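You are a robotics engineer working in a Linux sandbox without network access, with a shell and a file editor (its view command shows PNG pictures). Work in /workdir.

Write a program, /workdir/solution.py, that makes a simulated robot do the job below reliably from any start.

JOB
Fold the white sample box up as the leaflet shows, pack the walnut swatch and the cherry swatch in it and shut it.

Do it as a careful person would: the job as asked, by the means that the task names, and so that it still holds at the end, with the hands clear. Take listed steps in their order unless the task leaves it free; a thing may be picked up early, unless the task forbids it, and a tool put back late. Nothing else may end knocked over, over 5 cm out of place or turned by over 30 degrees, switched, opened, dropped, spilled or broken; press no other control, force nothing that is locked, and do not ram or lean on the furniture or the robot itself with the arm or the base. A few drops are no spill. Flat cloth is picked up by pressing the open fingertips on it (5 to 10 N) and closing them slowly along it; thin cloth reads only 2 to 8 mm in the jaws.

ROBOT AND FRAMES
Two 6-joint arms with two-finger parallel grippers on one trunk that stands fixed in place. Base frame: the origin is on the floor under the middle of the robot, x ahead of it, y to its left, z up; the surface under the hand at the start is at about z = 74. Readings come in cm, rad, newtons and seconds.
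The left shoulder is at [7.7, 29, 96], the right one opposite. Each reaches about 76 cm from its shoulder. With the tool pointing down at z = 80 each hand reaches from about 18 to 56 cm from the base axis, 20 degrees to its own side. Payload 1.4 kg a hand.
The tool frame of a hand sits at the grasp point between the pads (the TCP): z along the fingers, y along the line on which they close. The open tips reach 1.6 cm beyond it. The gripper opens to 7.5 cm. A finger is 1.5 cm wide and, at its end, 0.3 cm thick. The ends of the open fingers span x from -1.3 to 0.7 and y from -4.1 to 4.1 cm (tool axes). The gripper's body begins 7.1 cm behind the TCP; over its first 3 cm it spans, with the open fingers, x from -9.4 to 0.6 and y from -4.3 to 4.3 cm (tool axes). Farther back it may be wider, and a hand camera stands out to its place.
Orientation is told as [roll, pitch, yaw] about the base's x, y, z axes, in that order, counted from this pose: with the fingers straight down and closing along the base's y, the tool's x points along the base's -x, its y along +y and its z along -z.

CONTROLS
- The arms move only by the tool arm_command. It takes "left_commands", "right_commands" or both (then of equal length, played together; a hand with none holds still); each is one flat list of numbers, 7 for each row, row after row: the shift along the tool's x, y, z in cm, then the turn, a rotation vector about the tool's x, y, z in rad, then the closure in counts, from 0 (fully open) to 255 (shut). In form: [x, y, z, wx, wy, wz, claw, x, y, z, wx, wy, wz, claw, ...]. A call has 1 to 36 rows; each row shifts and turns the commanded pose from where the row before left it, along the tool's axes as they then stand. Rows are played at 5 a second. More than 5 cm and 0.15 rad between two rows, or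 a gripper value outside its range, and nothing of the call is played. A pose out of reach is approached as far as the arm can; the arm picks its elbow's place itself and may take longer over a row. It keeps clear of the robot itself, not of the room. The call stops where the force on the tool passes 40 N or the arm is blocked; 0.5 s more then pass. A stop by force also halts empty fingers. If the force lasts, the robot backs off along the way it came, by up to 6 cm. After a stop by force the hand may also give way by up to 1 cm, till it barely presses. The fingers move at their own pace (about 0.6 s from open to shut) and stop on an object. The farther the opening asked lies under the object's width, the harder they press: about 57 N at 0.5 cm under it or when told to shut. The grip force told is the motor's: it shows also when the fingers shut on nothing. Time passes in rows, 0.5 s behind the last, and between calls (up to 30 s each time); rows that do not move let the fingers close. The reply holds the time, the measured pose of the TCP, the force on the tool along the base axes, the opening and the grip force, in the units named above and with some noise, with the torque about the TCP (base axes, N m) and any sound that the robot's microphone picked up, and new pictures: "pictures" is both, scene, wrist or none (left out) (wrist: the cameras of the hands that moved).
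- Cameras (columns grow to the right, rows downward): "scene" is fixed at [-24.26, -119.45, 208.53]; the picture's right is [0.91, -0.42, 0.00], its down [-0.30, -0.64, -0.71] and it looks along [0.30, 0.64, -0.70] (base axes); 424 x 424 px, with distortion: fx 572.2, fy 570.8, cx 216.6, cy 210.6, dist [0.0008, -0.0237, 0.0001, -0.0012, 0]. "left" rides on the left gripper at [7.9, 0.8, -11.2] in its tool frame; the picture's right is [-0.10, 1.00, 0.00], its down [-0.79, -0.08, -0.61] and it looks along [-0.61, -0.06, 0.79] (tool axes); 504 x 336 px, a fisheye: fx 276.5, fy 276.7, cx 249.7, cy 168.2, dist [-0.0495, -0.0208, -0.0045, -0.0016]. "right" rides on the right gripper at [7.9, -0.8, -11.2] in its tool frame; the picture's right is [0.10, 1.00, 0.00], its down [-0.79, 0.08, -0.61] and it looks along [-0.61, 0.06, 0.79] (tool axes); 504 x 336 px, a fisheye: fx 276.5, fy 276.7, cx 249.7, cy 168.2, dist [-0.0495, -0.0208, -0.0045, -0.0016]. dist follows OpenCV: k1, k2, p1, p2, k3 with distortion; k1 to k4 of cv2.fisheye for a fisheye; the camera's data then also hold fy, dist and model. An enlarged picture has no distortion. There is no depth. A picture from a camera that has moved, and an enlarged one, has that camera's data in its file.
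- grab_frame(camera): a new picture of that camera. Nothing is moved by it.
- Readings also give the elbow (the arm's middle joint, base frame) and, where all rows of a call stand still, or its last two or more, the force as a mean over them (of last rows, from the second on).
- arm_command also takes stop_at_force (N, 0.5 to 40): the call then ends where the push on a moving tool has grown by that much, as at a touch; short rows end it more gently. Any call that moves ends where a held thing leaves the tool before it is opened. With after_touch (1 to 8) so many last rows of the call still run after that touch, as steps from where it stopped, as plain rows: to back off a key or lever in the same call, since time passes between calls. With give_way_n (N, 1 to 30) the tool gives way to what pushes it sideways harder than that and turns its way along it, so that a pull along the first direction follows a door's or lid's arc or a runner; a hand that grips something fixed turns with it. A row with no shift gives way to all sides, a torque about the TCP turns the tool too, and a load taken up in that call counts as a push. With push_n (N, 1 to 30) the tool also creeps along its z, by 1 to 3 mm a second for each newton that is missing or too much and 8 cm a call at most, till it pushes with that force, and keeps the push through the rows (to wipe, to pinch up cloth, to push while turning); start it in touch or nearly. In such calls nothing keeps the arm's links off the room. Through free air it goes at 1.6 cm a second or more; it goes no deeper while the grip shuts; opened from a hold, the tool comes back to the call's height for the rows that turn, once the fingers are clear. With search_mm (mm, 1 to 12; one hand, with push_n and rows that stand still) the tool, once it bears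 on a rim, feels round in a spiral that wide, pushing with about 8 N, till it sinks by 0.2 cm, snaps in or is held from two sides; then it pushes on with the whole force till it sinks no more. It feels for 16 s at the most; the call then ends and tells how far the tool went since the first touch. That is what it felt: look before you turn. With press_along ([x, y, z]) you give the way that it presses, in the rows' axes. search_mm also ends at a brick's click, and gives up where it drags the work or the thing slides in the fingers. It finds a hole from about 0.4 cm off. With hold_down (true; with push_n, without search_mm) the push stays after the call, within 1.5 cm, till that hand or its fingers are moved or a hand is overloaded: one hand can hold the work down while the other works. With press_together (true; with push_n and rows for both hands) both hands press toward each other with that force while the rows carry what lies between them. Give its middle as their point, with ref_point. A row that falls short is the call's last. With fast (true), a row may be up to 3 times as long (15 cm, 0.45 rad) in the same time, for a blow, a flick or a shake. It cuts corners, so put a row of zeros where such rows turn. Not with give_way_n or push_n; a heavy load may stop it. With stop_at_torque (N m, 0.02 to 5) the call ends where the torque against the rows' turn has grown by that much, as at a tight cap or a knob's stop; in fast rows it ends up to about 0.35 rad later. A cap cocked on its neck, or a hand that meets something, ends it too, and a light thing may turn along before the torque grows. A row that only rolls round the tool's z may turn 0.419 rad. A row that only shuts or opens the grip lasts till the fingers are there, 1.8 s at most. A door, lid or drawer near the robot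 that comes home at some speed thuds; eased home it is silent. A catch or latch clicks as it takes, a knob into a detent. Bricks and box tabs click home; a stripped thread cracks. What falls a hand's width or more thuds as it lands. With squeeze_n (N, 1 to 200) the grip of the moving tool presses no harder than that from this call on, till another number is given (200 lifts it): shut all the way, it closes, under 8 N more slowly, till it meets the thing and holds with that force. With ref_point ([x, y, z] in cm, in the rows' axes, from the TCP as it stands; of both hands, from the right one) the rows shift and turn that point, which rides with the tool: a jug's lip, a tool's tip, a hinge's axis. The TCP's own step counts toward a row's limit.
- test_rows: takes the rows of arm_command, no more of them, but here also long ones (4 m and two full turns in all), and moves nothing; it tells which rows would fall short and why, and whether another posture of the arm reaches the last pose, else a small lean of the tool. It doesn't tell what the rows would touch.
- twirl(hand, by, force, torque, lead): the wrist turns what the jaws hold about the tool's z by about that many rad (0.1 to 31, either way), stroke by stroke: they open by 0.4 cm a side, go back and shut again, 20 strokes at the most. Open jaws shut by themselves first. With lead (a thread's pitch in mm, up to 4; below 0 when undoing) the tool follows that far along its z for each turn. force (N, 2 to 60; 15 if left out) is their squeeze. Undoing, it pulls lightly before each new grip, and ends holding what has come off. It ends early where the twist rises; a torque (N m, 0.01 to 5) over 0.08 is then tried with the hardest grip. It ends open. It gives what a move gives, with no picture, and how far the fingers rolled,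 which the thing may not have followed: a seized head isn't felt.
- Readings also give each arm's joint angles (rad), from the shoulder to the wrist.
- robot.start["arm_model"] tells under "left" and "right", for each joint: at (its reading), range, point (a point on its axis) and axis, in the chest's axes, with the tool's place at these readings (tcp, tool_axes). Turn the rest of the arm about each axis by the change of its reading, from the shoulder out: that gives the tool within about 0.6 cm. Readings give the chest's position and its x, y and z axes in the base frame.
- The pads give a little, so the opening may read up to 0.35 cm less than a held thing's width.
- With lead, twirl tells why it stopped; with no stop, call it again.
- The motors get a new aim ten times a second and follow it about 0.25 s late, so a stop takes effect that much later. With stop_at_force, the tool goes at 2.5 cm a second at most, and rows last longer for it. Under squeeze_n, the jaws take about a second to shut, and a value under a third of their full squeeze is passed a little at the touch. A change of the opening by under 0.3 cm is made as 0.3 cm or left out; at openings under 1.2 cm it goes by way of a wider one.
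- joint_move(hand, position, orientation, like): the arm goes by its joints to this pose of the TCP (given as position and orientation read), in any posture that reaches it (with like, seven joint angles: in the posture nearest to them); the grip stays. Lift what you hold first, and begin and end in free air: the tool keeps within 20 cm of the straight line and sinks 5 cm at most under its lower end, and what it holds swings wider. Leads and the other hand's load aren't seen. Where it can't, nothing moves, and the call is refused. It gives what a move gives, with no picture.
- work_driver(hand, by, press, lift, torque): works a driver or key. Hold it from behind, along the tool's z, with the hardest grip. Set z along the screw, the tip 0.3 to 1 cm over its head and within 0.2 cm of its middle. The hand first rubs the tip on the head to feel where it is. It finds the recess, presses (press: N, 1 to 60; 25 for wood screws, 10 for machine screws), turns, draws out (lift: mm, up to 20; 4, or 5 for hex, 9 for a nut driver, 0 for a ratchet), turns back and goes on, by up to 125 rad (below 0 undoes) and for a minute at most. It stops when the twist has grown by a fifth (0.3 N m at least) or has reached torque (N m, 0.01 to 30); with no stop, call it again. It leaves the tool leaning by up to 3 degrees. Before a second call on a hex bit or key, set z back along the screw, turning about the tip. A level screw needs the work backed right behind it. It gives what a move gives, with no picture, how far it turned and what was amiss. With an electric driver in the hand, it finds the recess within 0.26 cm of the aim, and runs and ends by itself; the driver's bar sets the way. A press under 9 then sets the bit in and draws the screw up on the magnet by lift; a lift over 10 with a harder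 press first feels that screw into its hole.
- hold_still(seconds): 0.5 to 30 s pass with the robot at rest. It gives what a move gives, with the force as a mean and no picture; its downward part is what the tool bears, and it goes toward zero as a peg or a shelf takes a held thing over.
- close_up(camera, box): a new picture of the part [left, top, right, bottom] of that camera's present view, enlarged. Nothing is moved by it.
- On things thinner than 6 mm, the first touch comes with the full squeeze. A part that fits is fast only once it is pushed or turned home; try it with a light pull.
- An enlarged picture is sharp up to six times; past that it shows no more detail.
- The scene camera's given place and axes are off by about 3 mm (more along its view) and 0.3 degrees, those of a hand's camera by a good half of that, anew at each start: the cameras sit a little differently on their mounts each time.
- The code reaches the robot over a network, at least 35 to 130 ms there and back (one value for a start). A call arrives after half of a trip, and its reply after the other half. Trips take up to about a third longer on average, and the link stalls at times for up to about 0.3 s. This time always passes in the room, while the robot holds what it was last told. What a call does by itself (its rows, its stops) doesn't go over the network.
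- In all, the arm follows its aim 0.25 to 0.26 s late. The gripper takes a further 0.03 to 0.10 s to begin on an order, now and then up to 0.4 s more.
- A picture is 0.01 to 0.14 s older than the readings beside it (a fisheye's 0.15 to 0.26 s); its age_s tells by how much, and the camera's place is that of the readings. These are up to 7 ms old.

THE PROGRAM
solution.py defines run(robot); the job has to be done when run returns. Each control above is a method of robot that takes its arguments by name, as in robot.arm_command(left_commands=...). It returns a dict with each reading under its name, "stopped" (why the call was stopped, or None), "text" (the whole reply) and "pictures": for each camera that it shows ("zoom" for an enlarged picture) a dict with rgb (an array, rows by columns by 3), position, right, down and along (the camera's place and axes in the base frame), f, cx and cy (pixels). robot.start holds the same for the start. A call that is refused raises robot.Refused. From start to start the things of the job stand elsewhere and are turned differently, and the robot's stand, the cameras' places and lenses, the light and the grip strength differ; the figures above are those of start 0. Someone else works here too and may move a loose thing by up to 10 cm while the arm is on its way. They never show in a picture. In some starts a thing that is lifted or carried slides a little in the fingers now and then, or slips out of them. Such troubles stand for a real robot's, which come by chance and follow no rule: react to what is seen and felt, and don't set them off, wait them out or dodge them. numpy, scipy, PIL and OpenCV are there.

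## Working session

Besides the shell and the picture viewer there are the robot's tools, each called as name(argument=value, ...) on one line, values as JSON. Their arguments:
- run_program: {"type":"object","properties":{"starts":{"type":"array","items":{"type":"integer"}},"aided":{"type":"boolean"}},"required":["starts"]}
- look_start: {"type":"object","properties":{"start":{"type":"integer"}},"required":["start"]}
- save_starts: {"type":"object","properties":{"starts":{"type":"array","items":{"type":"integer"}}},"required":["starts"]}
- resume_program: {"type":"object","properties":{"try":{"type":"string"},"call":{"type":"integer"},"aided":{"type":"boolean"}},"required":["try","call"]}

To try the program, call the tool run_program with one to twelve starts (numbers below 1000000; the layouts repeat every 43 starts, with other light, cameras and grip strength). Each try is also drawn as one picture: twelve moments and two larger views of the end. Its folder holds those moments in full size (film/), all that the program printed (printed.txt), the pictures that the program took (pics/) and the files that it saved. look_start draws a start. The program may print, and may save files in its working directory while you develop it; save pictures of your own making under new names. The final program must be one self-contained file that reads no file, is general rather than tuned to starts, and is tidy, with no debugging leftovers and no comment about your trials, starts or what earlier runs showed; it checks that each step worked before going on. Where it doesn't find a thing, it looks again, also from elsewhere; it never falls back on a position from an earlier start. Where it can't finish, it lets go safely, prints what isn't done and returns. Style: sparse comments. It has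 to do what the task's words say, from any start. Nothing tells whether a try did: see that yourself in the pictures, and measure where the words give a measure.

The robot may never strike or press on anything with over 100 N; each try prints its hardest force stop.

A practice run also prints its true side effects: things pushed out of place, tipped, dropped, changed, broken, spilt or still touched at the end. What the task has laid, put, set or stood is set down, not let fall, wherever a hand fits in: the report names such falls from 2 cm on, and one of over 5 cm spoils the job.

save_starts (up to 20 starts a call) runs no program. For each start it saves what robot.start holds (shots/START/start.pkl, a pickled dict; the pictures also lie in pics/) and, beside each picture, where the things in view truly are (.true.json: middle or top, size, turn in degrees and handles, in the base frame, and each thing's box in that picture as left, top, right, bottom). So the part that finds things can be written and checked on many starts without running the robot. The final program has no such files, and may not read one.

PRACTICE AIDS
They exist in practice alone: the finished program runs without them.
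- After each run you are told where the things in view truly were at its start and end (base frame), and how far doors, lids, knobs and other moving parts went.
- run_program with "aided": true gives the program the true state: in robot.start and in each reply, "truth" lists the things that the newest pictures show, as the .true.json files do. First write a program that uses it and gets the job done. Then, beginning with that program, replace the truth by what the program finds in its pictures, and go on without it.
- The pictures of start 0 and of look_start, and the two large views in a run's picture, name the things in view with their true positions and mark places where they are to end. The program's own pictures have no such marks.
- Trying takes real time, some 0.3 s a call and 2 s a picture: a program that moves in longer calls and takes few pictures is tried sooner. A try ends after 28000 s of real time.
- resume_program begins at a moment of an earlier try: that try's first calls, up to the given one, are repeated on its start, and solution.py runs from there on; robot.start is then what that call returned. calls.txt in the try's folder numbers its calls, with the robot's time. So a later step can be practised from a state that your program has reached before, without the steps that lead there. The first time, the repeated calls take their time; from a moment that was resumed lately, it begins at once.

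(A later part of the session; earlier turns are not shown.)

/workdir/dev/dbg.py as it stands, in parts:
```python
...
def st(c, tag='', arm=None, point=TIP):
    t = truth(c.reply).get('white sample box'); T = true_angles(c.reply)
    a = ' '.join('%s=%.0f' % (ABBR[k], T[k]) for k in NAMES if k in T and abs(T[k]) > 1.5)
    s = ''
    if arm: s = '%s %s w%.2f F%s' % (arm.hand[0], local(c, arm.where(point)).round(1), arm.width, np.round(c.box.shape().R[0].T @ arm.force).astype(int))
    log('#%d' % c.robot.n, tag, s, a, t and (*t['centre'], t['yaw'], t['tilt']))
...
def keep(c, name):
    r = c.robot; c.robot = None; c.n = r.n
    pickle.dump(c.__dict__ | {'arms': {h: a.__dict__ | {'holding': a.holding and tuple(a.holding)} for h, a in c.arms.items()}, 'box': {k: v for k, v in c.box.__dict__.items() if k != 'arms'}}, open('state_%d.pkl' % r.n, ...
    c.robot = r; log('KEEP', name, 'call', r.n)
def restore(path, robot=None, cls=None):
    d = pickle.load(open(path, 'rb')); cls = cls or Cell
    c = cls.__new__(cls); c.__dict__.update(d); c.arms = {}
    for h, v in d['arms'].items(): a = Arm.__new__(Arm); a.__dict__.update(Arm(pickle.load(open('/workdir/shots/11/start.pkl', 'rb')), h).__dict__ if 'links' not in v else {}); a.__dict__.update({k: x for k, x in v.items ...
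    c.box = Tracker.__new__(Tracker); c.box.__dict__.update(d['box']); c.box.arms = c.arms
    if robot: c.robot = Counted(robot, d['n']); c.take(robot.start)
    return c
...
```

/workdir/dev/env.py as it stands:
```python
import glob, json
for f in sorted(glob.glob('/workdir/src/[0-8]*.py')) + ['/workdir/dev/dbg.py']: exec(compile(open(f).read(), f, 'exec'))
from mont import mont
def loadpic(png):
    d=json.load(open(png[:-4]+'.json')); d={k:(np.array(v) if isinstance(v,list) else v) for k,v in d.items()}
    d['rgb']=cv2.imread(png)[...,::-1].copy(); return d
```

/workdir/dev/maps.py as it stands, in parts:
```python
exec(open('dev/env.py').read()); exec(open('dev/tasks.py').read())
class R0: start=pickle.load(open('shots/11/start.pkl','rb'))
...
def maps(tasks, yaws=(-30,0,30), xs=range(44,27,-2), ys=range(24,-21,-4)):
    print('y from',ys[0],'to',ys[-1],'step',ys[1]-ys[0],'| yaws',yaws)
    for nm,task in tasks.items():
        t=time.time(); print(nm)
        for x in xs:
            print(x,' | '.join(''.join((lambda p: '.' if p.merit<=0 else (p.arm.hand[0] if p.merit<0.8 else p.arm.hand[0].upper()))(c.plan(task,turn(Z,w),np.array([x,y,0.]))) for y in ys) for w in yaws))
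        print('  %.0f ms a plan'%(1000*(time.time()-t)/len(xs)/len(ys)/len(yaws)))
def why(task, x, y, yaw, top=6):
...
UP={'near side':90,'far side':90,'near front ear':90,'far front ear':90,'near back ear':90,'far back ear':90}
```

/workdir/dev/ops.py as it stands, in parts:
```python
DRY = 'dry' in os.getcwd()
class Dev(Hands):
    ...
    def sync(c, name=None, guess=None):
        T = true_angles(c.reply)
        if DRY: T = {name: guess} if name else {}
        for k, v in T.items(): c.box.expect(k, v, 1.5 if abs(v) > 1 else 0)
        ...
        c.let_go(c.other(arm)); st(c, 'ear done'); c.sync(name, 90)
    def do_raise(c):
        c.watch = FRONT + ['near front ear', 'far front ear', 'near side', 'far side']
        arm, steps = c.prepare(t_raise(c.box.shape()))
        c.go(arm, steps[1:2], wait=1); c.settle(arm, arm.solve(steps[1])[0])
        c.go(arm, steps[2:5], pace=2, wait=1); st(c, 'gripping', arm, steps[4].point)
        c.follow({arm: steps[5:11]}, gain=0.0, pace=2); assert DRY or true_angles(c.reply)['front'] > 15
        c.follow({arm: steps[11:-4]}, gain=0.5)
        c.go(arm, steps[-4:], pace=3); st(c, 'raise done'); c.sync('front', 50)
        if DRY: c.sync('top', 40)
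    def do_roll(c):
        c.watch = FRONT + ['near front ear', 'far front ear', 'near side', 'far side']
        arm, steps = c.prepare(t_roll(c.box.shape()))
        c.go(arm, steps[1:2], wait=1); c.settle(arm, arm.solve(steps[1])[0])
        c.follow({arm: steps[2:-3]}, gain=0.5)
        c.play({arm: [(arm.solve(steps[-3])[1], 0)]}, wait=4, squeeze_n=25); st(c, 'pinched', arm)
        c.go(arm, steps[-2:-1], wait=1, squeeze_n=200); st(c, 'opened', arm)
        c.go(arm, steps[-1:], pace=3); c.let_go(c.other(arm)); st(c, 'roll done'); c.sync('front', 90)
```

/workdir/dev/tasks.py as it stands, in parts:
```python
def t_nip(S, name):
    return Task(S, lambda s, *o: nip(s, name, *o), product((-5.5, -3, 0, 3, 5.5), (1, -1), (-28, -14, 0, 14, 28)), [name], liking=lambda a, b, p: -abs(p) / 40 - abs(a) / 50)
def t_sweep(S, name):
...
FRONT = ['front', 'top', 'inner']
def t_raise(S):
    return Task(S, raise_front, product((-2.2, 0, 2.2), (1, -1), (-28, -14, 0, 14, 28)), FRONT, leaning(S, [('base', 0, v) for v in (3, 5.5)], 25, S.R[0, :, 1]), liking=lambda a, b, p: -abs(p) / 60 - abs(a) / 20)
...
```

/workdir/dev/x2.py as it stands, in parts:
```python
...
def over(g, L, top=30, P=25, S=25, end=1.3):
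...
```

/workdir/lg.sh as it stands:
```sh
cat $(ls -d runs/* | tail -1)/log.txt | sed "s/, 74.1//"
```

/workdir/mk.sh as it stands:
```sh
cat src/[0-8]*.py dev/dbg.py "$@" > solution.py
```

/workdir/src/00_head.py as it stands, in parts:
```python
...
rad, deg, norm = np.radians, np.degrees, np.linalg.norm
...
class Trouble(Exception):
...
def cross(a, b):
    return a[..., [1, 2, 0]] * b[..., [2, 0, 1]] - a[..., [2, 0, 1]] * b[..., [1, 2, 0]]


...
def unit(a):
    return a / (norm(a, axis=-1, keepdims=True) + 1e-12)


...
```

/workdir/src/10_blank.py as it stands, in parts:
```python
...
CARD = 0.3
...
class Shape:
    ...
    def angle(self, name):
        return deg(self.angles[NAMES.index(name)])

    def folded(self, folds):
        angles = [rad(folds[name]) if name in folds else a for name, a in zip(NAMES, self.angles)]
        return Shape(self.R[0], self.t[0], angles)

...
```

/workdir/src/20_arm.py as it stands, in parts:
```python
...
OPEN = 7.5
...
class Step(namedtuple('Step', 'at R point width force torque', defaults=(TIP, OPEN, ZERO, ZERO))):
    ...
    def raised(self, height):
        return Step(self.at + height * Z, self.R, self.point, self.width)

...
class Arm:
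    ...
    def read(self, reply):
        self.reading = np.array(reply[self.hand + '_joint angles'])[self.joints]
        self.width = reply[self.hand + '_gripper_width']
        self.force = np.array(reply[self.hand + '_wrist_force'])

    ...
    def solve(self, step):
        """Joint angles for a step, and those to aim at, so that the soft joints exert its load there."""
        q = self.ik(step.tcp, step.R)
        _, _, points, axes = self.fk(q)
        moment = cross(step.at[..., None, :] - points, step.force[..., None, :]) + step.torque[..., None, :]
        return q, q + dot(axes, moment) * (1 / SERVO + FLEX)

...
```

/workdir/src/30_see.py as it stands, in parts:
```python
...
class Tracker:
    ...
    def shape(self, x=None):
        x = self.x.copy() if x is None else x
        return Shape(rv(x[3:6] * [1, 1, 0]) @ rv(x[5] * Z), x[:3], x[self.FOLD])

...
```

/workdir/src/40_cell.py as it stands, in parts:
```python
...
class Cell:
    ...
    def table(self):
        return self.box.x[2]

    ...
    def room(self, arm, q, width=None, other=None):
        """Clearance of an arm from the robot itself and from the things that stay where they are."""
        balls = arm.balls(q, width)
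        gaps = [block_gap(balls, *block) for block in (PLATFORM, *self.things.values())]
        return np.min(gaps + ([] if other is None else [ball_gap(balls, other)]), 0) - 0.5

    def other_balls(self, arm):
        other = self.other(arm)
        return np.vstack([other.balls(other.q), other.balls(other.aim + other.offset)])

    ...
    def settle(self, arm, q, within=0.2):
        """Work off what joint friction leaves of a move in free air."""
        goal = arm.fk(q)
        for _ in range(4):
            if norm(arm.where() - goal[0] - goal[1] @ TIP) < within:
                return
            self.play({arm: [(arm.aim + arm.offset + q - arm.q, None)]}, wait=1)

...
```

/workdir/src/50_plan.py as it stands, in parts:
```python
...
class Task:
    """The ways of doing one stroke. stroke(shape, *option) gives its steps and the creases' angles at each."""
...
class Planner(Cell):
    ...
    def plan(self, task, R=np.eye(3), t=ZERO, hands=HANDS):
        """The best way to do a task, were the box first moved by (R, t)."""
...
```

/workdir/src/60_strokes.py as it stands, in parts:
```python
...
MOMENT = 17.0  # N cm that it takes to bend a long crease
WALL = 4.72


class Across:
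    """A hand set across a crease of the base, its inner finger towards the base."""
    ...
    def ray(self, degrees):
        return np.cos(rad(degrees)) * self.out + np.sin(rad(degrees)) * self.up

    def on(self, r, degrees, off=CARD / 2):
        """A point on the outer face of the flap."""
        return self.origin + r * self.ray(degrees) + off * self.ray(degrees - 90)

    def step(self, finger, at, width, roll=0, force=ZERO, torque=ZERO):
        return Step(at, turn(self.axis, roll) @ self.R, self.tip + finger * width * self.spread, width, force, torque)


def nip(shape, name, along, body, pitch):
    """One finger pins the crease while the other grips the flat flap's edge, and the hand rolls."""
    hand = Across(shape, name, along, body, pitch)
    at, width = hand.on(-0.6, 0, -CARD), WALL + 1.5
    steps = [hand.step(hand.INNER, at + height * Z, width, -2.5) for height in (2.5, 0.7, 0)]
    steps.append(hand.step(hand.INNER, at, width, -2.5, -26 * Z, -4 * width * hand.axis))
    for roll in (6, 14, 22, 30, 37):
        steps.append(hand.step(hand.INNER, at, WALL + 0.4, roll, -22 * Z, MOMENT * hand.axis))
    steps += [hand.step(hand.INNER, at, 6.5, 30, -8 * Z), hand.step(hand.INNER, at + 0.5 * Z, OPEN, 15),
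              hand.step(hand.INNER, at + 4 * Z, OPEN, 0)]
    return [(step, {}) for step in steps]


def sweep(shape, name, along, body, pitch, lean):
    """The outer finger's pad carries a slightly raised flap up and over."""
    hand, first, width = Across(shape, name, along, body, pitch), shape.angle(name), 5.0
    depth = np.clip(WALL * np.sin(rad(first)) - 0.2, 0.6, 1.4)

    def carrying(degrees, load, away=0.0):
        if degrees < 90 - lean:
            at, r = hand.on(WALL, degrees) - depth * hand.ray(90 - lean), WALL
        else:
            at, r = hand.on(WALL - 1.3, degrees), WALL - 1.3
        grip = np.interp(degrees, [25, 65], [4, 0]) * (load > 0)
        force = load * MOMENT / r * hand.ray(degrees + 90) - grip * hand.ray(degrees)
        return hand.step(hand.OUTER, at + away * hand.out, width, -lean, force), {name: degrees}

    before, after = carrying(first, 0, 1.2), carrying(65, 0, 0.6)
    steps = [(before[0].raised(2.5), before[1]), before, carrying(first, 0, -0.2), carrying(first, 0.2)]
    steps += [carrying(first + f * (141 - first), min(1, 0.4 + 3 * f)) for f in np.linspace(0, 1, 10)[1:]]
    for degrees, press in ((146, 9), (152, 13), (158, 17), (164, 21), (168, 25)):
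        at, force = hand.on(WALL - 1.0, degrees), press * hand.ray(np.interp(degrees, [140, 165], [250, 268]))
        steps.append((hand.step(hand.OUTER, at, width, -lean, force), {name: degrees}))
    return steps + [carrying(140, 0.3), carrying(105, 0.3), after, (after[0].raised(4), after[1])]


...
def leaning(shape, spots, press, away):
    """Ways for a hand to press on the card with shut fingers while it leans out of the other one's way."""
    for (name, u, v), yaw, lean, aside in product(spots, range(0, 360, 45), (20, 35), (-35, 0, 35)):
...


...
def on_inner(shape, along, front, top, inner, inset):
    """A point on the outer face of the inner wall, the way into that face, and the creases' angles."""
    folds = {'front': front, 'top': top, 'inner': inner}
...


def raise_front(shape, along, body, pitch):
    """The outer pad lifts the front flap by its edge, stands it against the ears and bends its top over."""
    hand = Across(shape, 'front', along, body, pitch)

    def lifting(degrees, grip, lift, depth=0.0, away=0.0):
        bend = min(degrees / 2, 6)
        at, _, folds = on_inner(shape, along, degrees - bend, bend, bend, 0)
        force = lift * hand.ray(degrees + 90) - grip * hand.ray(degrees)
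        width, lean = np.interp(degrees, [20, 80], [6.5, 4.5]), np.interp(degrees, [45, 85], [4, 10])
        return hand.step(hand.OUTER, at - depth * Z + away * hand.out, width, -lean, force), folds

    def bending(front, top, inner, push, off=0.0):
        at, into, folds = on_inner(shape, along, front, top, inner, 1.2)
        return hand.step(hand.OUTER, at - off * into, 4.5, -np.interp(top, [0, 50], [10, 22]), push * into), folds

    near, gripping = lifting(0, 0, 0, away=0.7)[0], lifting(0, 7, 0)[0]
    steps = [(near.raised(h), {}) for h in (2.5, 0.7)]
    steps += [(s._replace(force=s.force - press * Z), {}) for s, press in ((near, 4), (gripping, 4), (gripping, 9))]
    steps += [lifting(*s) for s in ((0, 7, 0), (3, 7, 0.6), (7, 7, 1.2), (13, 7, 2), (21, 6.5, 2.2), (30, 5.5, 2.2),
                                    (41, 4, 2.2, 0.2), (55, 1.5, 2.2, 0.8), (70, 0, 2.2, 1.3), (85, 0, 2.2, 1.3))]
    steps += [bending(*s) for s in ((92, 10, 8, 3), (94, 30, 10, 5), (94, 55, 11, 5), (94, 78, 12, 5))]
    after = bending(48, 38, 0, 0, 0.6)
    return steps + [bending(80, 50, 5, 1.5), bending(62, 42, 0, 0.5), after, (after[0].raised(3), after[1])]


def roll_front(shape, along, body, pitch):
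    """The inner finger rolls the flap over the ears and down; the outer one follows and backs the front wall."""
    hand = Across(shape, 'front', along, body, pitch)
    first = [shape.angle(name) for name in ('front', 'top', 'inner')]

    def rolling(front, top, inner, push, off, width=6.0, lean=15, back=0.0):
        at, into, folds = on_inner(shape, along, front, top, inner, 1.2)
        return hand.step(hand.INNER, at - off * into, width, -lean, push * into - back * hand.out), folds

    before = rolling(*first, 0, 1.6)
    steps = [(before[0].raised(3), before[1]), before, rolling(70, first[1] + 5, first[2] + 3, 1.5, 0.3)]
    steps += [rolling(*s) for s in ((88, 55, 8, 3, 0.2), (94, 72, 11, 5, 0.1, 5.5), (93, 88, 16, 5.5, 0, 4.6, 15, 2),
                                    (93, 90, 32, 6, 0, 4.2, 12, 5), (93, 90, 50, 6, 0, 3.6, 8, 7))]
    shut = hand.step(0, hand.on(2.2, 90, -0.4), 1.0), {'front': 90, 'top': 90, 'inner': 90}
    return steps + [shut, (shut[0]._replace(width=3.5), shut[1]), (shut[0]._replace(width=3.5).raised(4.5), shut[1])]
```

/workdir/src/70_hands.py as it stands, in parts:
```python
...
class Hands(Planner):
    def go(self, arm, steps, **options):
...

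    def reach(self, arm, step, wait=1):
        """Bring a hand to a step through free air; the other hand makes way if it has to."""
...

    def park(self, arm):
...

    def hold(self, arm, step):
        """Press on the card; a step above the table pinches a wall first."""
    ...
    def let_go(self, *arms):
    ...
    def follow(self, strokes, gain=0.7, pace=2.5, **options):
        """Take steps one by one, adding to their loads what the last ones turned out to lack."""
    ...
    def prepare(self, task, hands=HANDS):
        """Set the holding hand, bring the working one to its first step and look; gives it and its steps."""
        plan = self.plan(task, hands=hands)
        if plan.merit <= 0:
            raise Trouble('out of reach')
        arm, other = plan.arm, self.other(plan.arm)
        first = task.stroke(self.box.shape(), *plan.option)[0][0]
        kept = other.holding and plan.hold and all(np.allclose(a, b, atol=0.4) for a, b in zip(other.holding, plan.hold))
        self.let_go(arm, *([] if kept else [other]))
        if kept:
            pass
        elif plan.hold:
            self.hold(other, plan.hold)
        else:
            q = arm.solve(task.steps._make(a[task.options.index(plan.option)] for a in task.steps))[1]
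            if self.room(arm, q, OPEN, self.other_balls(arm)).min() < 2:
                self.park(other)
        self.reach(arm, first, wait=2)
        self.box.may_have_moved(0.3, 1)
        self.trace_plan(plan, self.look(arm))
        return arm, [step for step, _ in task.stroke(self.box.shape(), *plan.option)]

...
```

resume_program(try="038_start11", call=277, aided=true)

```text
start 11: the program ran to its end; ended at 466 s after 36 calls; force stops 0; side effects: sample box is still touched; picture: runs/042_start11/film.png
truly, at the start (base frame, cm): white sample box middle [41.9, 12.7, 74.1], turned -3.0 degrees; walnut swatch middle [37.3, -25.7, 74.8], turned -38.0 degrees; white sample box inside top [41.9, 12.9, 74.3], turned -3.0 degrees; cherry swatch middle [58.8, -20.7, 74.8], turned 63.0 degrees; white sample box left side middle [29.9, 13.2, 74.1], turned to 0.0 degrees (shut 90.0, open 0.0); white sample box left front ear middle [29.5, 2.5, 74.1], turned to -0.0 degrees (shut 90.0, open 0.0); white sample box left back ear middle [30.4, 23.7, 74.1], turned to 0.0 degrees (shut 90.0, open 0.0); white sample box front wall middle [41.5, 2.2, 74.1], turned to -0.0 degrees (shut 90.0, open 0.0); white sample box back wall middle [42.4, 23.2, 74.1], turned to -0.0 degrees (shut 90.0, open 0.0); white sample box wall top middle [41.3, -0.5, 74.1], turned to -0.0 degrees (shut 90.0, open 0.0); white sample box inner wall middle [41.2, -3.2, 74.1], turned to 0.0 degrees (shut 90.0, open 0.0); white sample box left lid wing middle [31.9, 34.0, 74.1], turned to 0.0 degrees (shut 90.0, open 0.0); white sample box right side middle [53.9, 12.1, 74.1], turned to 0.0 degrees (shut 90.0, open 0.0); white sample box lid middle [42.8, 33.2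, 74.1], turned to 0.0 degrees (shut 90.0, open 0.0); white sample box right front ear middle [53.4, 1.4, 74.1], turned to -0.0 degrees (shut 90.0, open 0.0); white sample box right back ear middle [54.4, 22.6, 74.1], turned to 0.0 degrees (shut 90.0, open 0.0)
truly, at the end (base frame, cm): white sample box middle [39.2, 6.2, 74.1], turned -1.0 degrees; walnut swatch middle [37.3, -25.7, 74.8], turned -38.0 degrees; white sample box inside top [39.2, 6.4, 74.3], turned -1.0 degrees; cherry swatch middle [58.8, -20.7, 74.8], turned 63.0 degrees; white sample box inner wall middle [38.8, -9.4, 75.3], turned to 1.3 degrees (shut 90.0, open 0.0); white sample box wall top middle [38.9, -7.0, 74.3], turned to 20.2 degrees (shut 90.0, open 0.0); white sample box back wall middle [39.5, 16.7, 74.1], turned to 0.3 degrees (shut 90.0, open 0.0); white sample box front wall middle [39.0, -4.3, 74.2], turned to 0.8 degrees (shut 90.0, open 0.0); white sample box left back ear middle [32.4, 14.2, 76.5], turned to 89.0 degrees (shut 90.0, open 0.0); white sample box right back ear middle [46.7, 13.8, 76.7], turned to 91.0 degrees (shut 90.0, open 0.0); white sample box left front ear middle [32.3, -1.4, 76.5], turned to 91.1 degrees (shut 90.0, open 0.0); white sample box right front ear middle [46.0, -1.8, 76.8], turned to 90.1 degrees (shut 90.0, open 0.0); white sample box left side middle [29.6, 6.4, 76.5], turned to 89.6 degrees (shut 90.0, open 0.0); white sample box right side middle [49.1, 5.9, 76.5], turned to 84.2 degrees (shut 90.0, open 0.0); white sample box lid middle [39.7, 26.7, 74.2], turned to -0.3 degrees (shut 90.0, open 0.0); white sample box left lid wing middle [28.8, 27.3, 74.2], turned to 0.2 degrees (shut 90.0, open 0.0)
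truly, parts that move: white sample box left side turns from 90 (shut) to 0 (open) degrees: 0 at the start, 0 to 89.7 on the way, 89.6 at the end; white sample box left front ear turns from 90 (shut) to 0 (open) degrees: -0 at the start, -0 to 91.1 on the way, 91.1 at the end; white sample box left back ear turns from 90 (shut) to 0 (open) degrees: 0 at the start, 0 to 89 on the way, 89 at the end; white sample box front wall turns from 90 (shut) to 0 (open) degrees: -0 at the start, -0.1 to 9.7 on the way, 0.8 at the end; white sample box back wall turns from 90 (shut) to 0 (open) degrees: -0 at the start, -0 to 0.3 on the way, 0.3 at the end; white sample box wall top turns from 90 (shut) to 0 (open) degrees: -0 at the start, -0.2 to 43 on the way, 20.2 at the end; white sample box inner wall turns from 90 (shut) to 0 (open) degrees: 0 at the start, -1.5 to 14.7 on the way, 1.3 at the end; white sample box left lid wing turns from 90 (shut) to 0 (open) degrees: 0 at the start, 0 to 0.2 on the way, 0.2 at the end
```

```bash
cd /workdir && sh lg.sh | cut -c1-200
```

```text
#277 start  FS=84 FFE=90 FBE=91 NS=90 NFE=91 NBE=89 (39.2, 6.2, -1.0, 0)
  plan right (0, -1, 0) merit 0.77 (array([0., 5., 0.]), 42, 14) look 0.83 [38.9   5.68] -1.6
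pad4 11 [ 0.31  0.02 -0.05]
   0 slip 0.06 in 0.05 [ 0. -0.  0.] tip [  0.3 -17.8   0.1] F [  0. -13.  -1.] [39.2, 6.2]
   3 slip 0.07 in 0.04 [2. 0. 0.] tip [  0.3 -17.8   0.4] F [  0. -12.  -1.] [39.2, 6.2]
   6 slip 0.09 in 0.05 [3. 1. 0.] tip [  0.3 -17.8   0.6] F [  0. -11.  -1.] [39.2, 6.2]
   9 slip 0.06 in 0.06 [4. 4. 3.] tip [  0.3 -17.7   1.3] F [  1. -12.   1.] [39.2, 6.2]
   12 slip 0.10 in -0.00 [5. 7. 6.] tip [  0.3 -17.6   2. ] F [  0. -12.   0.] [39.2, 6.2]
   15 slip 0.13 in 0.00 [ 6. 10.  9.] tip [  0.3 -17.4   2.6] F [  0. -11.   0.] [39.2, 6.2]
   18 slip 0.24 in 0.07 [ 8. 12. 12.] tip [  0.4 -17.1   3.3] F [ -0. -10.   2.] [39.2, 6.2]
   21 slip 0.21 in 0.07 [ 8. 14. 13.] tip [  0.3 -16.9   3.5] F [ -1. -12.   2.] [39.2, 6.2]
   24 slip 0.15 in 0.08 [10. 15. 14.] tip [  0.3 -16.7   3.9] F [ -0. -11.   3.] [39.2, 6.2]
   27 slip 0.26 in 0.01 [ 8. 26. 15.] tip [  0.3 -16.2   4.4] F [-0. -9.  3.] [39.2, 6.2]
   30 slip 5.63 in 6.30 [ 0. 16. -2.] tip [  0.4 -10.2   5.1] F [-0. -1. -1.] [39.2, 6.2]
#303 after  top=16 FS=84 FFE=90 FBE=91 NS=90 NFE=91 NBE=89 (39.2, 6.2, -1.0, 0)
pad4 13 [ 0.08  0.55 -1.22]
   0 slip -0.06 in 0.01 [-0. 17.  0.] tip [  0.1 -17.5   0.1] F [ -1. -14.   2.] [39.2, 6.2]
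   3 slip 0.19 in 0.36 [-0. 26.  5.] tip [  0.1 -17.    1.2] F [  1. -10.   4.] [39.2, 6.2]
   6 slip 0.33 in 0.62 [-0. 34.  8.] tip [  0.1 -16.5   1.9] F [-0. -9.  5.] [39.2, 6.2]
   9 slip 0.71 in 0.80 [-0. 43. 12.] tip [  0.2 -15.6   2.7] F [ -1. -10.   5.] [39.2, 6.2]
#313 after  top=20 FS=84 FFE=90 FBE=91 NS=90 NFE=91 NBE=89 (39.2, 6.2, -1.0, 0)
KEEP pried call 313
```

```bash
cd /workdir
python3 - <<'E'
s=open('src/60_strokes.py').read()
a=s.index("def raise_front"); b=s.index("def roll_front")
s=s[:a]+'''def pry_front(shape, along, body, pitch):
    """The outer pad lifts the flat front flap by friction on its edge, till the edge stays off the table."""
    hand = Across(shape, 'front', along, body, pitch)

    def lifting(height, inward, push, lift):
        at = hand.on(9.72 - inward, 0) + height * Z
        return hand.step(hand.OUTER, at, OPEN, -np.interp(height, [0.3, 3.5], [7, 20]), lift * Z - push * hand.out)

    near = lifting(0, -0.7, 0, 0)
    steps = [near.raised(2.5), near.raised(0.7), lifting(0, -0.7, 0, -4), lifting(0, 0, 9, -4), lifting(0, 0, 9, -9)]
    steps += [lifting(h, h * h / 14, np.interp(h, [3.5, 5], [9.5, 6]), 2) for h in (0, 0.7, 1.5, 2.3, 3.1, 3.9, 4.6, 5.2)]
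    return [(step, {}) for step in steps + [lifting(3.5, 0, 0, 0), lifting(2.5, -1.5, 0, 0)]]


def raise_front(shape, along, body, pitch):
    """The outer pad carries the front flap up, stands it against the ears and bends its top over."""
    hand, lean, width = Across(shape, 'front', along, body, pitch), 25, 4.5
    first = np.array([shape.angle(name) for name in ('front', 'top', 'inner')])
    depth = np.clip((on_inner(shape, along, *first, 0)[0][2] - shape.t[0, 2]) / np.cos(rad(lean)), 0.3, 1.3)

    def carrying(angles, push, grip=0.0, away=0.0):
        at, into, folds = on_inner(shape, along, *angles, 0 if sum(angles) < 90 - lean else 1.2)
        chord = unit(at - hand.origin)
        if sum(angles) < 90 - lean:
            at, into = at - depth * hand.ray(90 - lean), cross(hand.axis, chord)
        return hand.step(hand.OUTER, at + away * hand.out, width, -lean, push * into - grip * chord), folds

    before, after, bent = carrying(first, 0, away=1.2), carrying((48, 40, 0), 0, away=0.6), first[1] + 10
    steps = [(before[0].raised(2.5), before[1]), before, carrying(first, 0, away=-0.2)]
    steps += [carrying((first[0] + f * (90 - first[0]), bent, 6), 2.4, grip)
              for f, grip in ((0.08, 2.5), (0.2, 2), (0.35, 1), (0.55, 0), (0.78, 0), (1, 0))]
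    steps += [carrying((94, top, 11), 5) for top in ((bent + 80) / 2, 80)]
    return steps + [carrying((80, 50, 5), 1.5), carrying((62, 42, 0), 0.5), after, (after[0].raised(3), after[1])]


'''+s[b:]
open('src/60_strokes.py','w').write(s)
s=open('dev/ops.py').read()
a=s.index("    def do_raise"); b=s.index("    def do_roll")
s=s[:a]+'''    def do_pry(c):
        c.watch = FRONT
        arm, steps = c.prepare(t_pry(c.box.shape())); o = c.other(arm)
        c.go(arm, steps[1:2], wait=1); c.settle(arm, arm.solve(steps[1])[0])
        c.go(o, [o.holding._replace(force=o.holding.force - 4 * c.box.shape().R[0, :, 1])], pace=2)
        c.go(arm, steps[2:5], pace=2, wait=1); st(c, 'gripping', arm, steps[4].point)
        c.follow({arm: steps[5:-2]}, gain=0.0, pace=2)
        c.go(arm, steps[-2:], pace=3, wait=1); c.go(o, [o.holding]); st(c, 'pry done'); c.sync('top', 15); assert c.box.angle('top') + c.box.angle('front') > 5
    def do_raise(c):
        c.watch = FRONT + ['near front ear', 'far front ear', 'near side', 'far side']
        arm, steps = c.prepare(t_raise(c.box.shape()))
        c.go(arm, steps[1:2], wait=1); c.settle(arm, arm.solve(steps[1])[0]); c.go(arm, steps[2:3])
        c.follow({arm: steps[3:-4]}, gain=0.5)
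        c.go(arm, steps[-4:], pace=3); st(c, 'raise done'); c.sync('front', 50); assert c.box.angle('front') > 30
        if DRY: c.sync('top', 40)
'''+s[b:]
open('dev/ops.py','w').write(s)
s=open('dev/tasks.py').read()
s+='''def t_pry(S):
    return Task(S, pry_front, product((-2.2, 0, 2.2), (1, -1), (-28, -14, 0, 14, 28)), FRONT, leaning(S, [('base', 0, v) for v in (3, 5.5)], 25, S.R[0, :, 1]), liking=lambda a, b, p: -abs(p) / 30 - abs(a) / 20)
'''
open('dev/tasks.py','w').write(s)
s=open('src/70_hands.py').read()
a=s.index("        plan = self.plan(task, hands=hands)"); b=s.index("        self.reach(arm, first, wait=2)")
s=s[:a]+'''        plan = self.plan(task, hands=hands)
        if plan.merit <= 0:
            raise Trouble('out of reach')
        arm, other = plan.arm, self.other(plan.arm)
        first = task.stroke(self.box.shape(), *plan.option)[0][0]
        q = arm.solve(task.steps._make(a[task.options.index(plan.option)] for a in task.steps))[1]
        clear = self.room(arm, q, OPEN, self.other_balls(arm)).min() > 0.5
        self.let_go(arm, *([] if clear and plan.hold else [other]))
        if plan.hold and not other.holding:
            self.hold(other, plan.hold)
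        elif not clear:
            self.park(other)
'''+s[b:]
open('src/70_hands.py','w').write(s)
E
cat > dev/e20.py <<'E'
def run(robot):
    c = restore('/workdir/runs/038_start11/state_277.pkl', robot, Dev); st(c, 'start')
    c.do_pry(); keep(c, 'pried')
    c.do_raise(); keep(c, 'raised')
    c.do_roll(); keep(c, 'rolled')
E
sh mk.sh dev/tasks.py dev/ops.py dev/e20.py; python3 - 038_start11/state_277.pkl < dev/dry.py; grep plan /tmp/dry/log.txt
```

```text
36
lines;
  plan right (0, -1, 0) merit 1.43 (array([-0.,  3.,  0.]), -137, -20) look 0.00 [39.01  5.64] -1.5
  plan right (0, -1, 0) merit 0.77 (array([-0.,  5.,  0.]), 42, 14) look 0.00 [39.01  5.64] -1.5
  plan right (0, -1, 0) merit 1.50 (array([-0.,  5.,  0.]), -41, -24) look 0.00 [39.01  5.64] -1.5
```

resume_program(try="038_start11", call=277, aided=true)

```text
start 11: the program crashed; ended at 456 s after 21 calls; force stops 0; side effects: sample box is still touched; picture: runs/043_start11/film.png
truly, at the start (base frame, cm): white sample box middle [41.9, 12.7, 74.1], turned -3.0 degrees; walnut swatch middle [37.3, -25.7, 74.8], turned -38.0 degrees; white sample box inside top [41.9, 12.9, 74.3], turned -3.0 degrees; cherry swatch middle [58.8, -20.7, 74.8], turned 63.0 degrees; white sample box left side middle [29.9, 13.2, 74.1], turned to 0.0 degrees (shut 90.0, open 0.0); white sample box left front ear middle [29.5, 2.5, 74.1], turned to -0.0 degrees (shut 90.0, open 0.0); white sample box left back ear middle [30.4, 23.7, 74.1], turned to 0.0 degrees (shut 90.0, open 0.0); white sample box front wall middle [41.5, 2.2, 74.1], turned to -0.0 degrees (shut 90.0, open 0.0); white sample box back wall middle [42.4, 23.2, 74.1], turned to -0.0 degrees (shut 90.0, open 0.0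); white sample box wall top middle [41.3, -0.5, 74.1], turned to -0.0 degrees (shut 90.0, open 0.0); white sample box inner wall middle [41.2, -3.2, 74.1], turned to 0.0 degrees (shut 90.0, open 0.0); white sample box left lid wing middle [31.9, 34.0, 74.1], turned to 0.0 degrees (shut 90.0, open 0.0); white sample box right side middle [53.9, 12.1, 74.1], turned to 0.0 degrees (shut 90.0, open 0.0); white sample box lid middle [42.8, 33.2, 74.1], turned to 0.0 degrees (shut 90.0, open 0.0); white sample box right front ear middle [53.4, 1.4, 74.1], turned to -0.0 degrees (shut 90.0, open 0.0); white sample box right back ear middle [54.4, 22.6, 74.1], turned to 0.0 degrees (shut 90.0, open 0.0)
truly, at the end (base frame, cm): white sample box middle [39.2, 6.2, 74.1], turned -1.0 degrees; walnut swatch middle [37.3, -25.7, 74.8], turned -38.0 degrees; white sample box inside top [39.2, 6.4, 74.3], turned -1.0 degrees; cherry swatch middle [58.8, -20.7, 74.8], turned 63.0 degrees; white sample box inner wall middle [38.8, -9.7, 74.2], turned to -1.5 degrees (shut 90.0, open 0.0); white sample box wall top middle [38.9, -7.0, 74.2], turned to 3.0 degrees (shut 90.0, open 0.0); white sample box back wall middle [39.5, 16.7, 74.1], turned to 0.2 degrees (shut 90.0, open 0.0); white sample box front wall middle [39.0, -4.3, 74.1], turned to -0.0 degrees (shut 90.0, open 0.0); white sample box left back ear middle [32.4, 14.2, 76.5], turned to 89.0 degrees (shut 90.0, open 0.0); white sample box right back ear middle [46.7, 13.8, 76.7], turned to 91.1 degrees (shut 90.0, open 0.0); white sample box left side middle [29.6, 6.4, 76.5], turned to 89.7 degrees (shut 90.0, open 0.0); white sample box right side middle [49.1, 6.0, 76.5], turned to 84.2 degrees (shut 90.0, open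 0.0); white sample box right front ear middle [46.0, -1.8, 76.8], turned to 90.1 degrees (shut 90.0, open 0.0); white sample box left front ear middle [32.3, -1.4, 76.5], turned to 91.1 degrees (shut 90.0, open 0.0); white sample box lid middle [39.7, 26.7, 74.2], turned to -0.1 degrees (shut 90.0, open 0.0); white sample box left lid wing middle [28.8, 27.3, 74.2], turned to 0.2 degrees (shut 90.0, open 0.0)
truly, parts that move: white sample box left side turns from 90 (shut) to 0 (open) degrees: 0 at the start, 0 to 89.7 on the way, 89.7 at the end; white sample box left front ear turns from 90 (shut) to 0 (open) degrees: -0 at the start, -0 to 91.1 on the way, 91.1 at the end; white sample box left back ear turns from 90 (shut) to 0 (open) degrees: 0 at the start, 0 to 89 on the way, 89 at the end; white sample box front wall turns from 90 (shut) to 0 (open) degrees: -0 at the start, -0 to 12.9 on the way, -0 at the end; white sample box back wall turns from 90 (shut) to 0 (open) degrees: -0 at the start, -0 to 0.2 on the way, 0.2 at the end; white sample box wall top turns from 90 (shut) to 0 (open) degrees: -0 at the start, -0.2 to 19.7 on the way, 3 at the end; white sample box inner wall turns from 90 (shut) to 0 (open) degrees: 0 at the start, -1.5 to 14.3 on the way, -1.5 at the end; white sample box left lid wing turns from 90 (shut) to 0 (open) degrees: 0 at the start, 0 to 0.2 on the way, 0.2 at the end
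Traceback (most recent call last):
  File "solution.py", line 1240, in run
    c.do_pry(); keep(c, 'pried')
    ~~~~~~~~^^
  File "solution.py", line 1222, in do_pry
    c.go(arm, steps[-2:], pace=3, wait=1); c.go(o, [o.holding]); st(c, 'pry done'); c.sync('top', 15); assert c.box.angle('top') + c.box.angle('front') > 5
                                                                                                              ^^^^^^^^^^^^^^^^^^^^^^^^^^^^^^^^^^^^^^^^^^^^^
AssertionError
```

```bash
cd /workdir && sh lg.sh | cut -c1-200
```

```text
#277 start  FS=84 FFE=90 FBE=91 NS=90 NFE=91 NBE=89 (39.2, 6.2, -1.0, 0)
  plan right (0, -1, 0) merit 1.43 (array([0., 3., 0.]), -137, -20) look 0.79 [38.86  5.71] -1.8
#288 gripping r [  0.1 -17.9  -0. ] w7.33 F[  0 -11   8] FS=84 FFE=90 FBE=91 NS=90 NFE=91 NBE=89 (39.2, 6.2, -1.0, 0)
    r at [  0.1 -17.9   0.4] lag [-0.1  0.  -0.4] F [0. 9. 0.] ff [ 0. 10.  2.] w7.3 front=2 top=0 inner=0 (39.2, 6.2, -1.0)
    r at [  0.1 -17.9   0.5] lag [-0.1  0.   0.2] F [ 0. 10.  1.] ff [ 0. 10.  2.] w7.3 front=3 top=1 inner=0 (39.2, 6.2, -1.0)
    r at [  0.1 -17.8   1.7] lag [-0.1  0.1 -0.2] F [ 0. 11. -1.] ff [ 0. 10.  2.] w7.3 front=5 top=6 inner=5 (39.2, 6.2, -1.0)
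    r at [  0.1 -17.4   2.8] lag [-0.1 -0.1 -0.5] F [ 0. 11. -1.] ff [ 0. 10.  2.] w7.3 front=8 top=10 inner=9 (39.2, 6.2, -1.0)
    r at [  0.1 -16.9   3.8] lag [-0.1 -0.3 -0.7] F [ 0. 11. -2.] ff [ 0. 10.  2.] w7.3 front=11 top=14 inner=13 (39.2, 6.2, -1.0)
    r at [  0.1 -16.3   4.6] lag [-0.1 -0.5 -0.7] F [ 0.  9. -1.] ff [-0.  9.  2.] w7.3 front=13 top=20 inner=14 (39.2, 6.2, -1.0)
    r at [  0.1 -13.2   5.5] lag [-0.1 -3.2 -0.9] F [1. 2. 2.] ff [-0.  7.  2.] w7.2 front=-0 top=3 inner=-2 (39.2, 6.2, -1.0)
    r at [  0.3 -12.3   6.1] lag [-0.3 -3.6 -0.9] F [ 0. -1.  2.] ff [0. 6. 2.] w7.2 front=-0 top=3 inner=-2 (39.2, 6.2, -1.0)
#298 pry done  top=3 FS=84 FFE=90 FBE=91 NS=90 NFE=91 NBE=89 (39.2, 6.2, -1.0, 0)
```

```bash
cd /workdir
python3 - <<'E'
s=open('src/60_strokes.py').read()
a=s.index("def nip("); b=s.index("def sweep(")
s=s[:a]+'''def nip(shape, name, along, body, pitch):
    """One finger pins the crease while the other grips the flat flap's edge, and the hand rolls."""
    hand, length = Across(shape, name, along, body, pitch), LENGTH[name.split()[-1]]
    at, width = hand.on(-0.6, 0, -CARD), length + 1.5
    steps = [hand.step(hand.INNER, at + height * Z, width, -2.5) for height in (2.5, 0.7, 0)]
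    steps.append(hand.step(hand.INNER, at, width, -2.5, -26 * Z, -4 * width * hand.axis))
    for roll in np.linspace(6, 46 if name == 'inner' else 37, 5):
        steps.append(hand.step(hand.INNER, at, length + 0.4, roll, -22 * Z, MOMENT * hand.axis))
    steps += [hand.step(hand.INNER, at, width + 0.3, 30, -8 * Z), hand.step(hand.INNER, at + 0.5 * Z, OPEN, 15),
              hand.step(hand.INNER, at + 4 * Z, OPEN, 0)]
    return [(step, {}) for step in steps]


'''+s[b:]
s=s.replace("WALL = 4.72\n","WALL = 4.72\nLENGTH = {'side': WALL, 'inner': 4.34, 'tuck': 3.87, 'wing': 3.9}\n")
a=s.index("def pry_front"); b=s.index("def raise_front")
open('old/pry_front.py','w').write(s[a:b])
s=s[:a]+s[b:]
s=s.replace("""carrying((48, 40, 0), 0, away=0.6), first[1] + 10""","""carrying((48, 38, first[2]), 0, away=0.6), first[1:] + [7, 11]""")
s=s.replace("carrying((first[0] + f * (90 - first[0]), bent, 6), 2.4, grip)","carrying((first[0] + f * (90 - first[0]), *bent), 2.4, grip)")
s=s.replace("[carrying((94, top, 11), 5) for top in ((bent + 80) / 2, 80)]","[carrying((94, top, first[2] + 20), 5.5) for top in (25, 50, 72)]")
s=s.replace("[carrying((80, 50, 5), 1.5), carrying((62, 42, 0), 0.5), after,","[carrying((80, 50, bent[1]), 1.5), carrying((62, 40, first[2]), 0.5), after,")
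s=s.replace("""rolling(70, first[1] + 5, first[2] + 3, 1.5, 0.3)]
    steps += [rolling(*s) for s in ((88, 55, 8, 3, 0.2), (94, 72, 11, 5, 0.1, 5.5), (93, 88, 16, 5.5, 0, 4.6, 15, 2),
                                    (93, 90, 32, 6, 0, 4.2, 12, 5), (93, 90, 50, 6, 0, 3.6, 8, 7))]""","""rolling(70, first[1] + 5, first[2] + 3, 1.5, 0.3)]
    steps += [rolling(*s) for s in ((88, 48, 22, 3, 0.2), (94, 60, 29, 5, 0.1, 5.5), (93, 74, 33, 5.5, 0, 4.6, 15, 2),
                                    (93, 86, 37, 6, 0, 4.2, 12, 5), (93, 90, 50, 6, 0, 3.6, 8, 7))]""")
open('src/60_strokes.py','w').write(s)
s=open('dev/tasks.py').read()
s=s[:s.index('def t_pry')].replace("product((-5.5, -3, 0, 3, 5.5), (1, -1), (-28, -14, 0, 14, 28)), [name]","product((-2.4, 0, 2.4) if name == 'inner' else (-5.5, -3, 0, 3, 5.5), (1, -1), (-28, -14, 0, 14, 28)), [name]")
open('dev/tasks.py','w').write(s)
E
python3 - <<'E'
exec(open('dev/maps.py').read())
S=S0.folded(UP)
maps({'flat':t_nip(S0,'inner'),'up':t_nip(S,'inner')},yaws=(-30,0,30),xs=range(44,29,-3),ys=range(24,-21,-5))
why(t_nip(S,'inner'),39,6,0)
E
```

```text
y from 24 to -16 step -5 | yaws (-30, 0, 30)
flat
44 LLLLl.rRR | LLl.rRRRR | ....rRRRR
41 LLLLL.rrR | LLl.RRRRR | ...rRRRRR
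38 LLLLl.rrr | LLL.RRRRR | l..rRRRRR
35 LLLLl.... | LLL.RRRRR | LlrRRRRRR
32 lLLl..... | LLLl.RRRR | LlrRRRRRR
  7 ms a plan
up
44 ......... | ......... | .........
41 ......... | ......... | .........
38 ......... | ......... | .........
35 ......... | ......... | .........
32 ......... | ......... | .........
  4 ms a plan
-0.10 right (-2.4, -1, 14) card -0.1 joint 0.5 (step 8 j3) strain 1.5 (3) platform 0.9
-0.19 right (0, -1, 14) card -0.2 joint -0.1 (step 8 j3) strain 1.2 (3) platform 3.1
-1.44 right (2.4, -1, 14) card -0.6 joint -1.4 (step 8 j3) strain 0.9 (3) platform 5.3
-2.18 right (0, -1, 28) card 0.0 joint 3.9 (step 8 j3) strain -2.2 (3) platform -2.1
-2.43 right (2.4, -1, 28) card -0.3 joint 3.8 (step 8 j3) strain -2.4 (3) platform 0.0
-3.07 left (-2.4, -1, 14) card -0.1 joint 3.2 (step 11 j2) strain -3.1 (8) platform -0.4
plan -1 holds None
```

```bash
cd /workdir && sed -i "s/46 if name == 'inner' else 37/37/" src/60_strokes.py && python3 - <<'E'
exec(open('dev/maps.py').read())
S=S0.folded(UP)
t_nip=lambda S,name: Task(S, lambda s, *o: nip(s, name, *o), product((-2.4,-1.2, 0,1.2, 2.4), (1, -1), (-20,-10, 0, 7,14,21, 28)), [name], liking=lambda a, b, p: -abs(p) / 40 - abs(a) / 50)
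maps({'flat':t_nip(S0,'inner'),'up':t_nip(S,'inner')},yaws=(-30,0,30),xs=range(44,29,-3),ys=range(24,-21,-5))
why(t_nip(S,'inner'),39,6,0)
E
```

```text
y from 24 to -16 step -5 | yaws (-30, 0, 30)
flat
44 LLLLlRRRR | LLlrRRRRR | ....RRRRR
41 LLLLLRRRR | LLLRRRRRR | L..RRRRRR
38 LLLLLRRRR | LLLRRRRRR | Ll.RRRRRR
35 LLLLlRRRR | LLLLRRRRR | LLrRRRRRR
32 LLLlrRrr. | LLLLRRRRR | LLRRRRRRR
  21 ms a plan
up
44 lllllrrrr | ll.rrrrrr | ....rrrrr
41 .llll.... | lllrrrrrr | ...rrrrrr
38 ......... | lllrrrrrr | ...rrrrrr
35 ......... | .....rrrr | ..rrrrrrr
32 ......... | ......... | ..rrrrrrr
  11 ms a plan
0.25 right (-1.2, -1, 14) card 0.2 joint 3.0 (step 8 j3) strain 1.4 (3) platform 2.0
0.12 right (-2.4, -1, 7) card 0.1 joint 1.6 (step 8 j3) strain 2.4 (8) platform 3.6
0.08 right (-2.4, -1, 14) card 0.1 joint 3.2 (step 8 j3) strain 1.5 (3) platform 0.9
-0.20 right (-1.2, -1, 7) card -0.2 joint 1.3 (step 8 j3) strain 2.3 (8) platform 4.8
-0.21 right (1.2, -1, 7) card -0.2 joint 0.4 (step 8 j3) strain 2.0 (8) platform 7.0
-0.21 right (0, -1, 7) card -0.2 joint 0.9 (step 8 j3) strain 2.2 (8) platform 5.9
plan 0.12282259100968052 holds None
```

```bash
cd /workdir && python3 - <<'E'
s=open('dev/tasks.py').read()
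s=s.replace("product((-2.4, 0, 2.4) if name == 'inner' else (-5.5, -3, 0, 3, 5.5), (1, -1), (-28, -14, 0, 14, 28)), [name]","product((-2.4, -1.2, 0, 1.2, 2.4) if name == 'inner' else (-5.5, -3, 0, 3, 5.5), (1, -1), (-28, -14, 0, 14, 28)), [name]")
open('dev/tasks.py','w').write(s)
s=open('dev/ops.py').read()
a=s.index("    def do_pry"); b=s.index("    def do_raise")
s=s[:a]+s[b:]
open('dev/ops.py','w').write(s)
E
sed -i "s/c.do_pry(); keep/c.do_nip('inner'); assert c.box.angle('inner') + c.box.angle('top') > 6; keep/" dev/e20.py
sh mk.sh dev/tasks.py dev/ops.py dev/e20.py; python3 - 038_start11/state_277.pkl < dev/dry.py; grep plan /tmp/dry/log.txt
```

```text
30
lines;
  plan right (-2.4, -1, 14) merit 0.06 None look 0.00 [39.01  5.64] -1.5
  plan right (0, -1, 0) merit 0.77 (array([-0.,  5.,  0.]), 42, 14) look 0.00 [39.01  5.64] -1.5
  plan right (0, -1, 0) merit 1.50 (array([-0.,  5.,  0.]), -41, -24) look 0.00 [39.01  5.64] -1.5
```

resume_program(try="038_start11", call=277, aided=true)

```text
start 11: the program ran to its end; ended at 482 s after 41 calls; force stops 0; side effects: sample box inner is still touched; picture: runs/044_start11/film.png
truly, at the start (base frame, cm): white sample box middle [41.9, 12.7, 74.1], turned -3.0 degrees; walnut swatch middle [37.3, -25.7, 74.8], turned -38.0 degrees; white sample box inside top [41.9, 12.9, 74.3], turned -3.0 degrees; cherry swatch middle [58.8, -20.7, 74.8], turned 63.0 degrees; white sample box left side middle [29.9, 13.2, 74.1], turned to 0.0 degrees (shut 90.0, open 0.0); white sample box left front ear middle [29.5, 2.5, 74.1], turned to -0.0 degrees (shut 90.0, open 0.0); white sample box left back ear middle [30.4, 23.7, 74.1], turned to 0.0 degrees (shut 90.0, open 0.0); white sample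 box front wall middle [41.5, 2.2, 74.1], turned to -0.0 degrees (shut 90.0, open 0.0); white sample box back wall middle [42.4, 23.2, 74.1], turned to -0.0 degrees (shut 90.0, open 0.0); white sample box wall top middle [41.3, -0.5, 74.1], turned to -0.0 degrees (shut 90.0, open 0.0); white sample box inner wall middle [41.2, -3.2, 74.1], turned to 0.0 degrees (shut 90.0, open 0.0); white sample box left lid wing middle [31.9, 34.0, 74.1], turned to 0.0 degrees (shut 90.0, open 0.0); white sample box right side middle [53.9, 12.1, 74.1], turned to 0.0 degrees (shut 90.0, open 0.0); white sample box lid middle [42.8, 33.2, 74.1], turned to 0.0 degrees (shut 90.0, open 0.0); white sample box right front ear middle [53.4, 1.4, 74.1], turned to -0.0 degrees (shut 90.0, open 0.0); white sample box right back ear middle [54.4, 22.6, 74.1], turned to 0.0 degrees (shut 90.0, open 0.0)
truly, at the end (base frame, cm): white sample box middle [39.2, 6.0, 74.1], turned -1.0 degrees; walnut swatch middle [37.3, -25.7, 74.8], turned -38.0 degrees; white sample box inside top [39.2, 6.2, 74.3], turned -1.0 degrees; cherry swatch middle [58.8, -20.7, 74.8], turned 63.0 degrees; white sample box inner wall middle [39.0, -1.2, 79.5], turned to 34.0 degrees (shut 90.0, open 0.0); white sample box wall top middle [38.9, -3.7, 78.7], turned to 66.3 degrees (shut 90.0, open 0.0); white sample box front wall middle [39.0, -3.0, 76.3], turned to 67.0 degrees (shut 90.0, open 0.0); white sample box back wall middle [39.4, 16.6, 74.2], turned to 0.3 degrees (shut 90.0, open 0.0); white sample box left back ear middle [32.4, 14.1, 76.5], turned to 88.9 degrees (shut 90.0, open 0.0); white sample box right back ear middle [46.6, 13.6, 76.7], turned to 91.0 degrees (shut 90.0, open 0.0); white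 sample box left front ear middle [32.2, -1.6, 76.5], turned to 89.5 degrees (shut 90.0, open 0.0); white sample box right front ear middle [46.0, -2.0, 76.8], turned to 88.1 degrees (shut 90.0, open 0.0); white sample box left side middle [29.5, 6.3, 76.5], turned to 89.8 degrees (shut 90.0, open 0.0); white sample box right side middle [49.1, 5.8, 76.5], turned to 84.2 degrees (shut 90.0, open 0.0); white sample box lid middle [39.7, 26.6, 74.2], turned to -0.4 degrees (shut 90.0, open 0.0); white sample box left lid wing middle [28.7, 27.1, 74.2], turned to 0.2 degrees (shut 90.0, open 0.0)
truly, parts that move: white sample box left side turns from 90 (shut) to 0 (open) degrees: 0 at the start, 0 to 90 on the way, 89.8 at the end; white sample box left front ear turns from 90 (shut) to 0 (open) degrees: -0 at the start, -0 to 91.1 on the way, 89.5 at the end; white sample box left back ear turns from 90 (shut) to 0 (open) degrees: 0 at the start, 0 to 89 on the way, 88.9 at the end; white sample box front wall turns from 90 (shut) to 0 (open) degrees: -0 at the start, -0.5 to 90.6 on the way, 67 at the end; white sample box back wall turns from 90 (shut) to 0 (open) degrees: -0 at the start, -0 to 0.4 on the way, 0.3 at the end; white sample box wall top turns from 90 (shut) to 0 (open) degrees: -0 at the start, -0.8 to 96.6 on the way, 66.3 at the end; white sample box inner wall turns from 90 (shut) to 0 (open) degrees: 0 at the start, 0 to 60.6 on the way, 34 at the end; white sample box left lid wing turns from 90 (shut) to 0 (open) degrees: 0 at the start, 0 to 0.2 on the way, 0.2 at the end
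```

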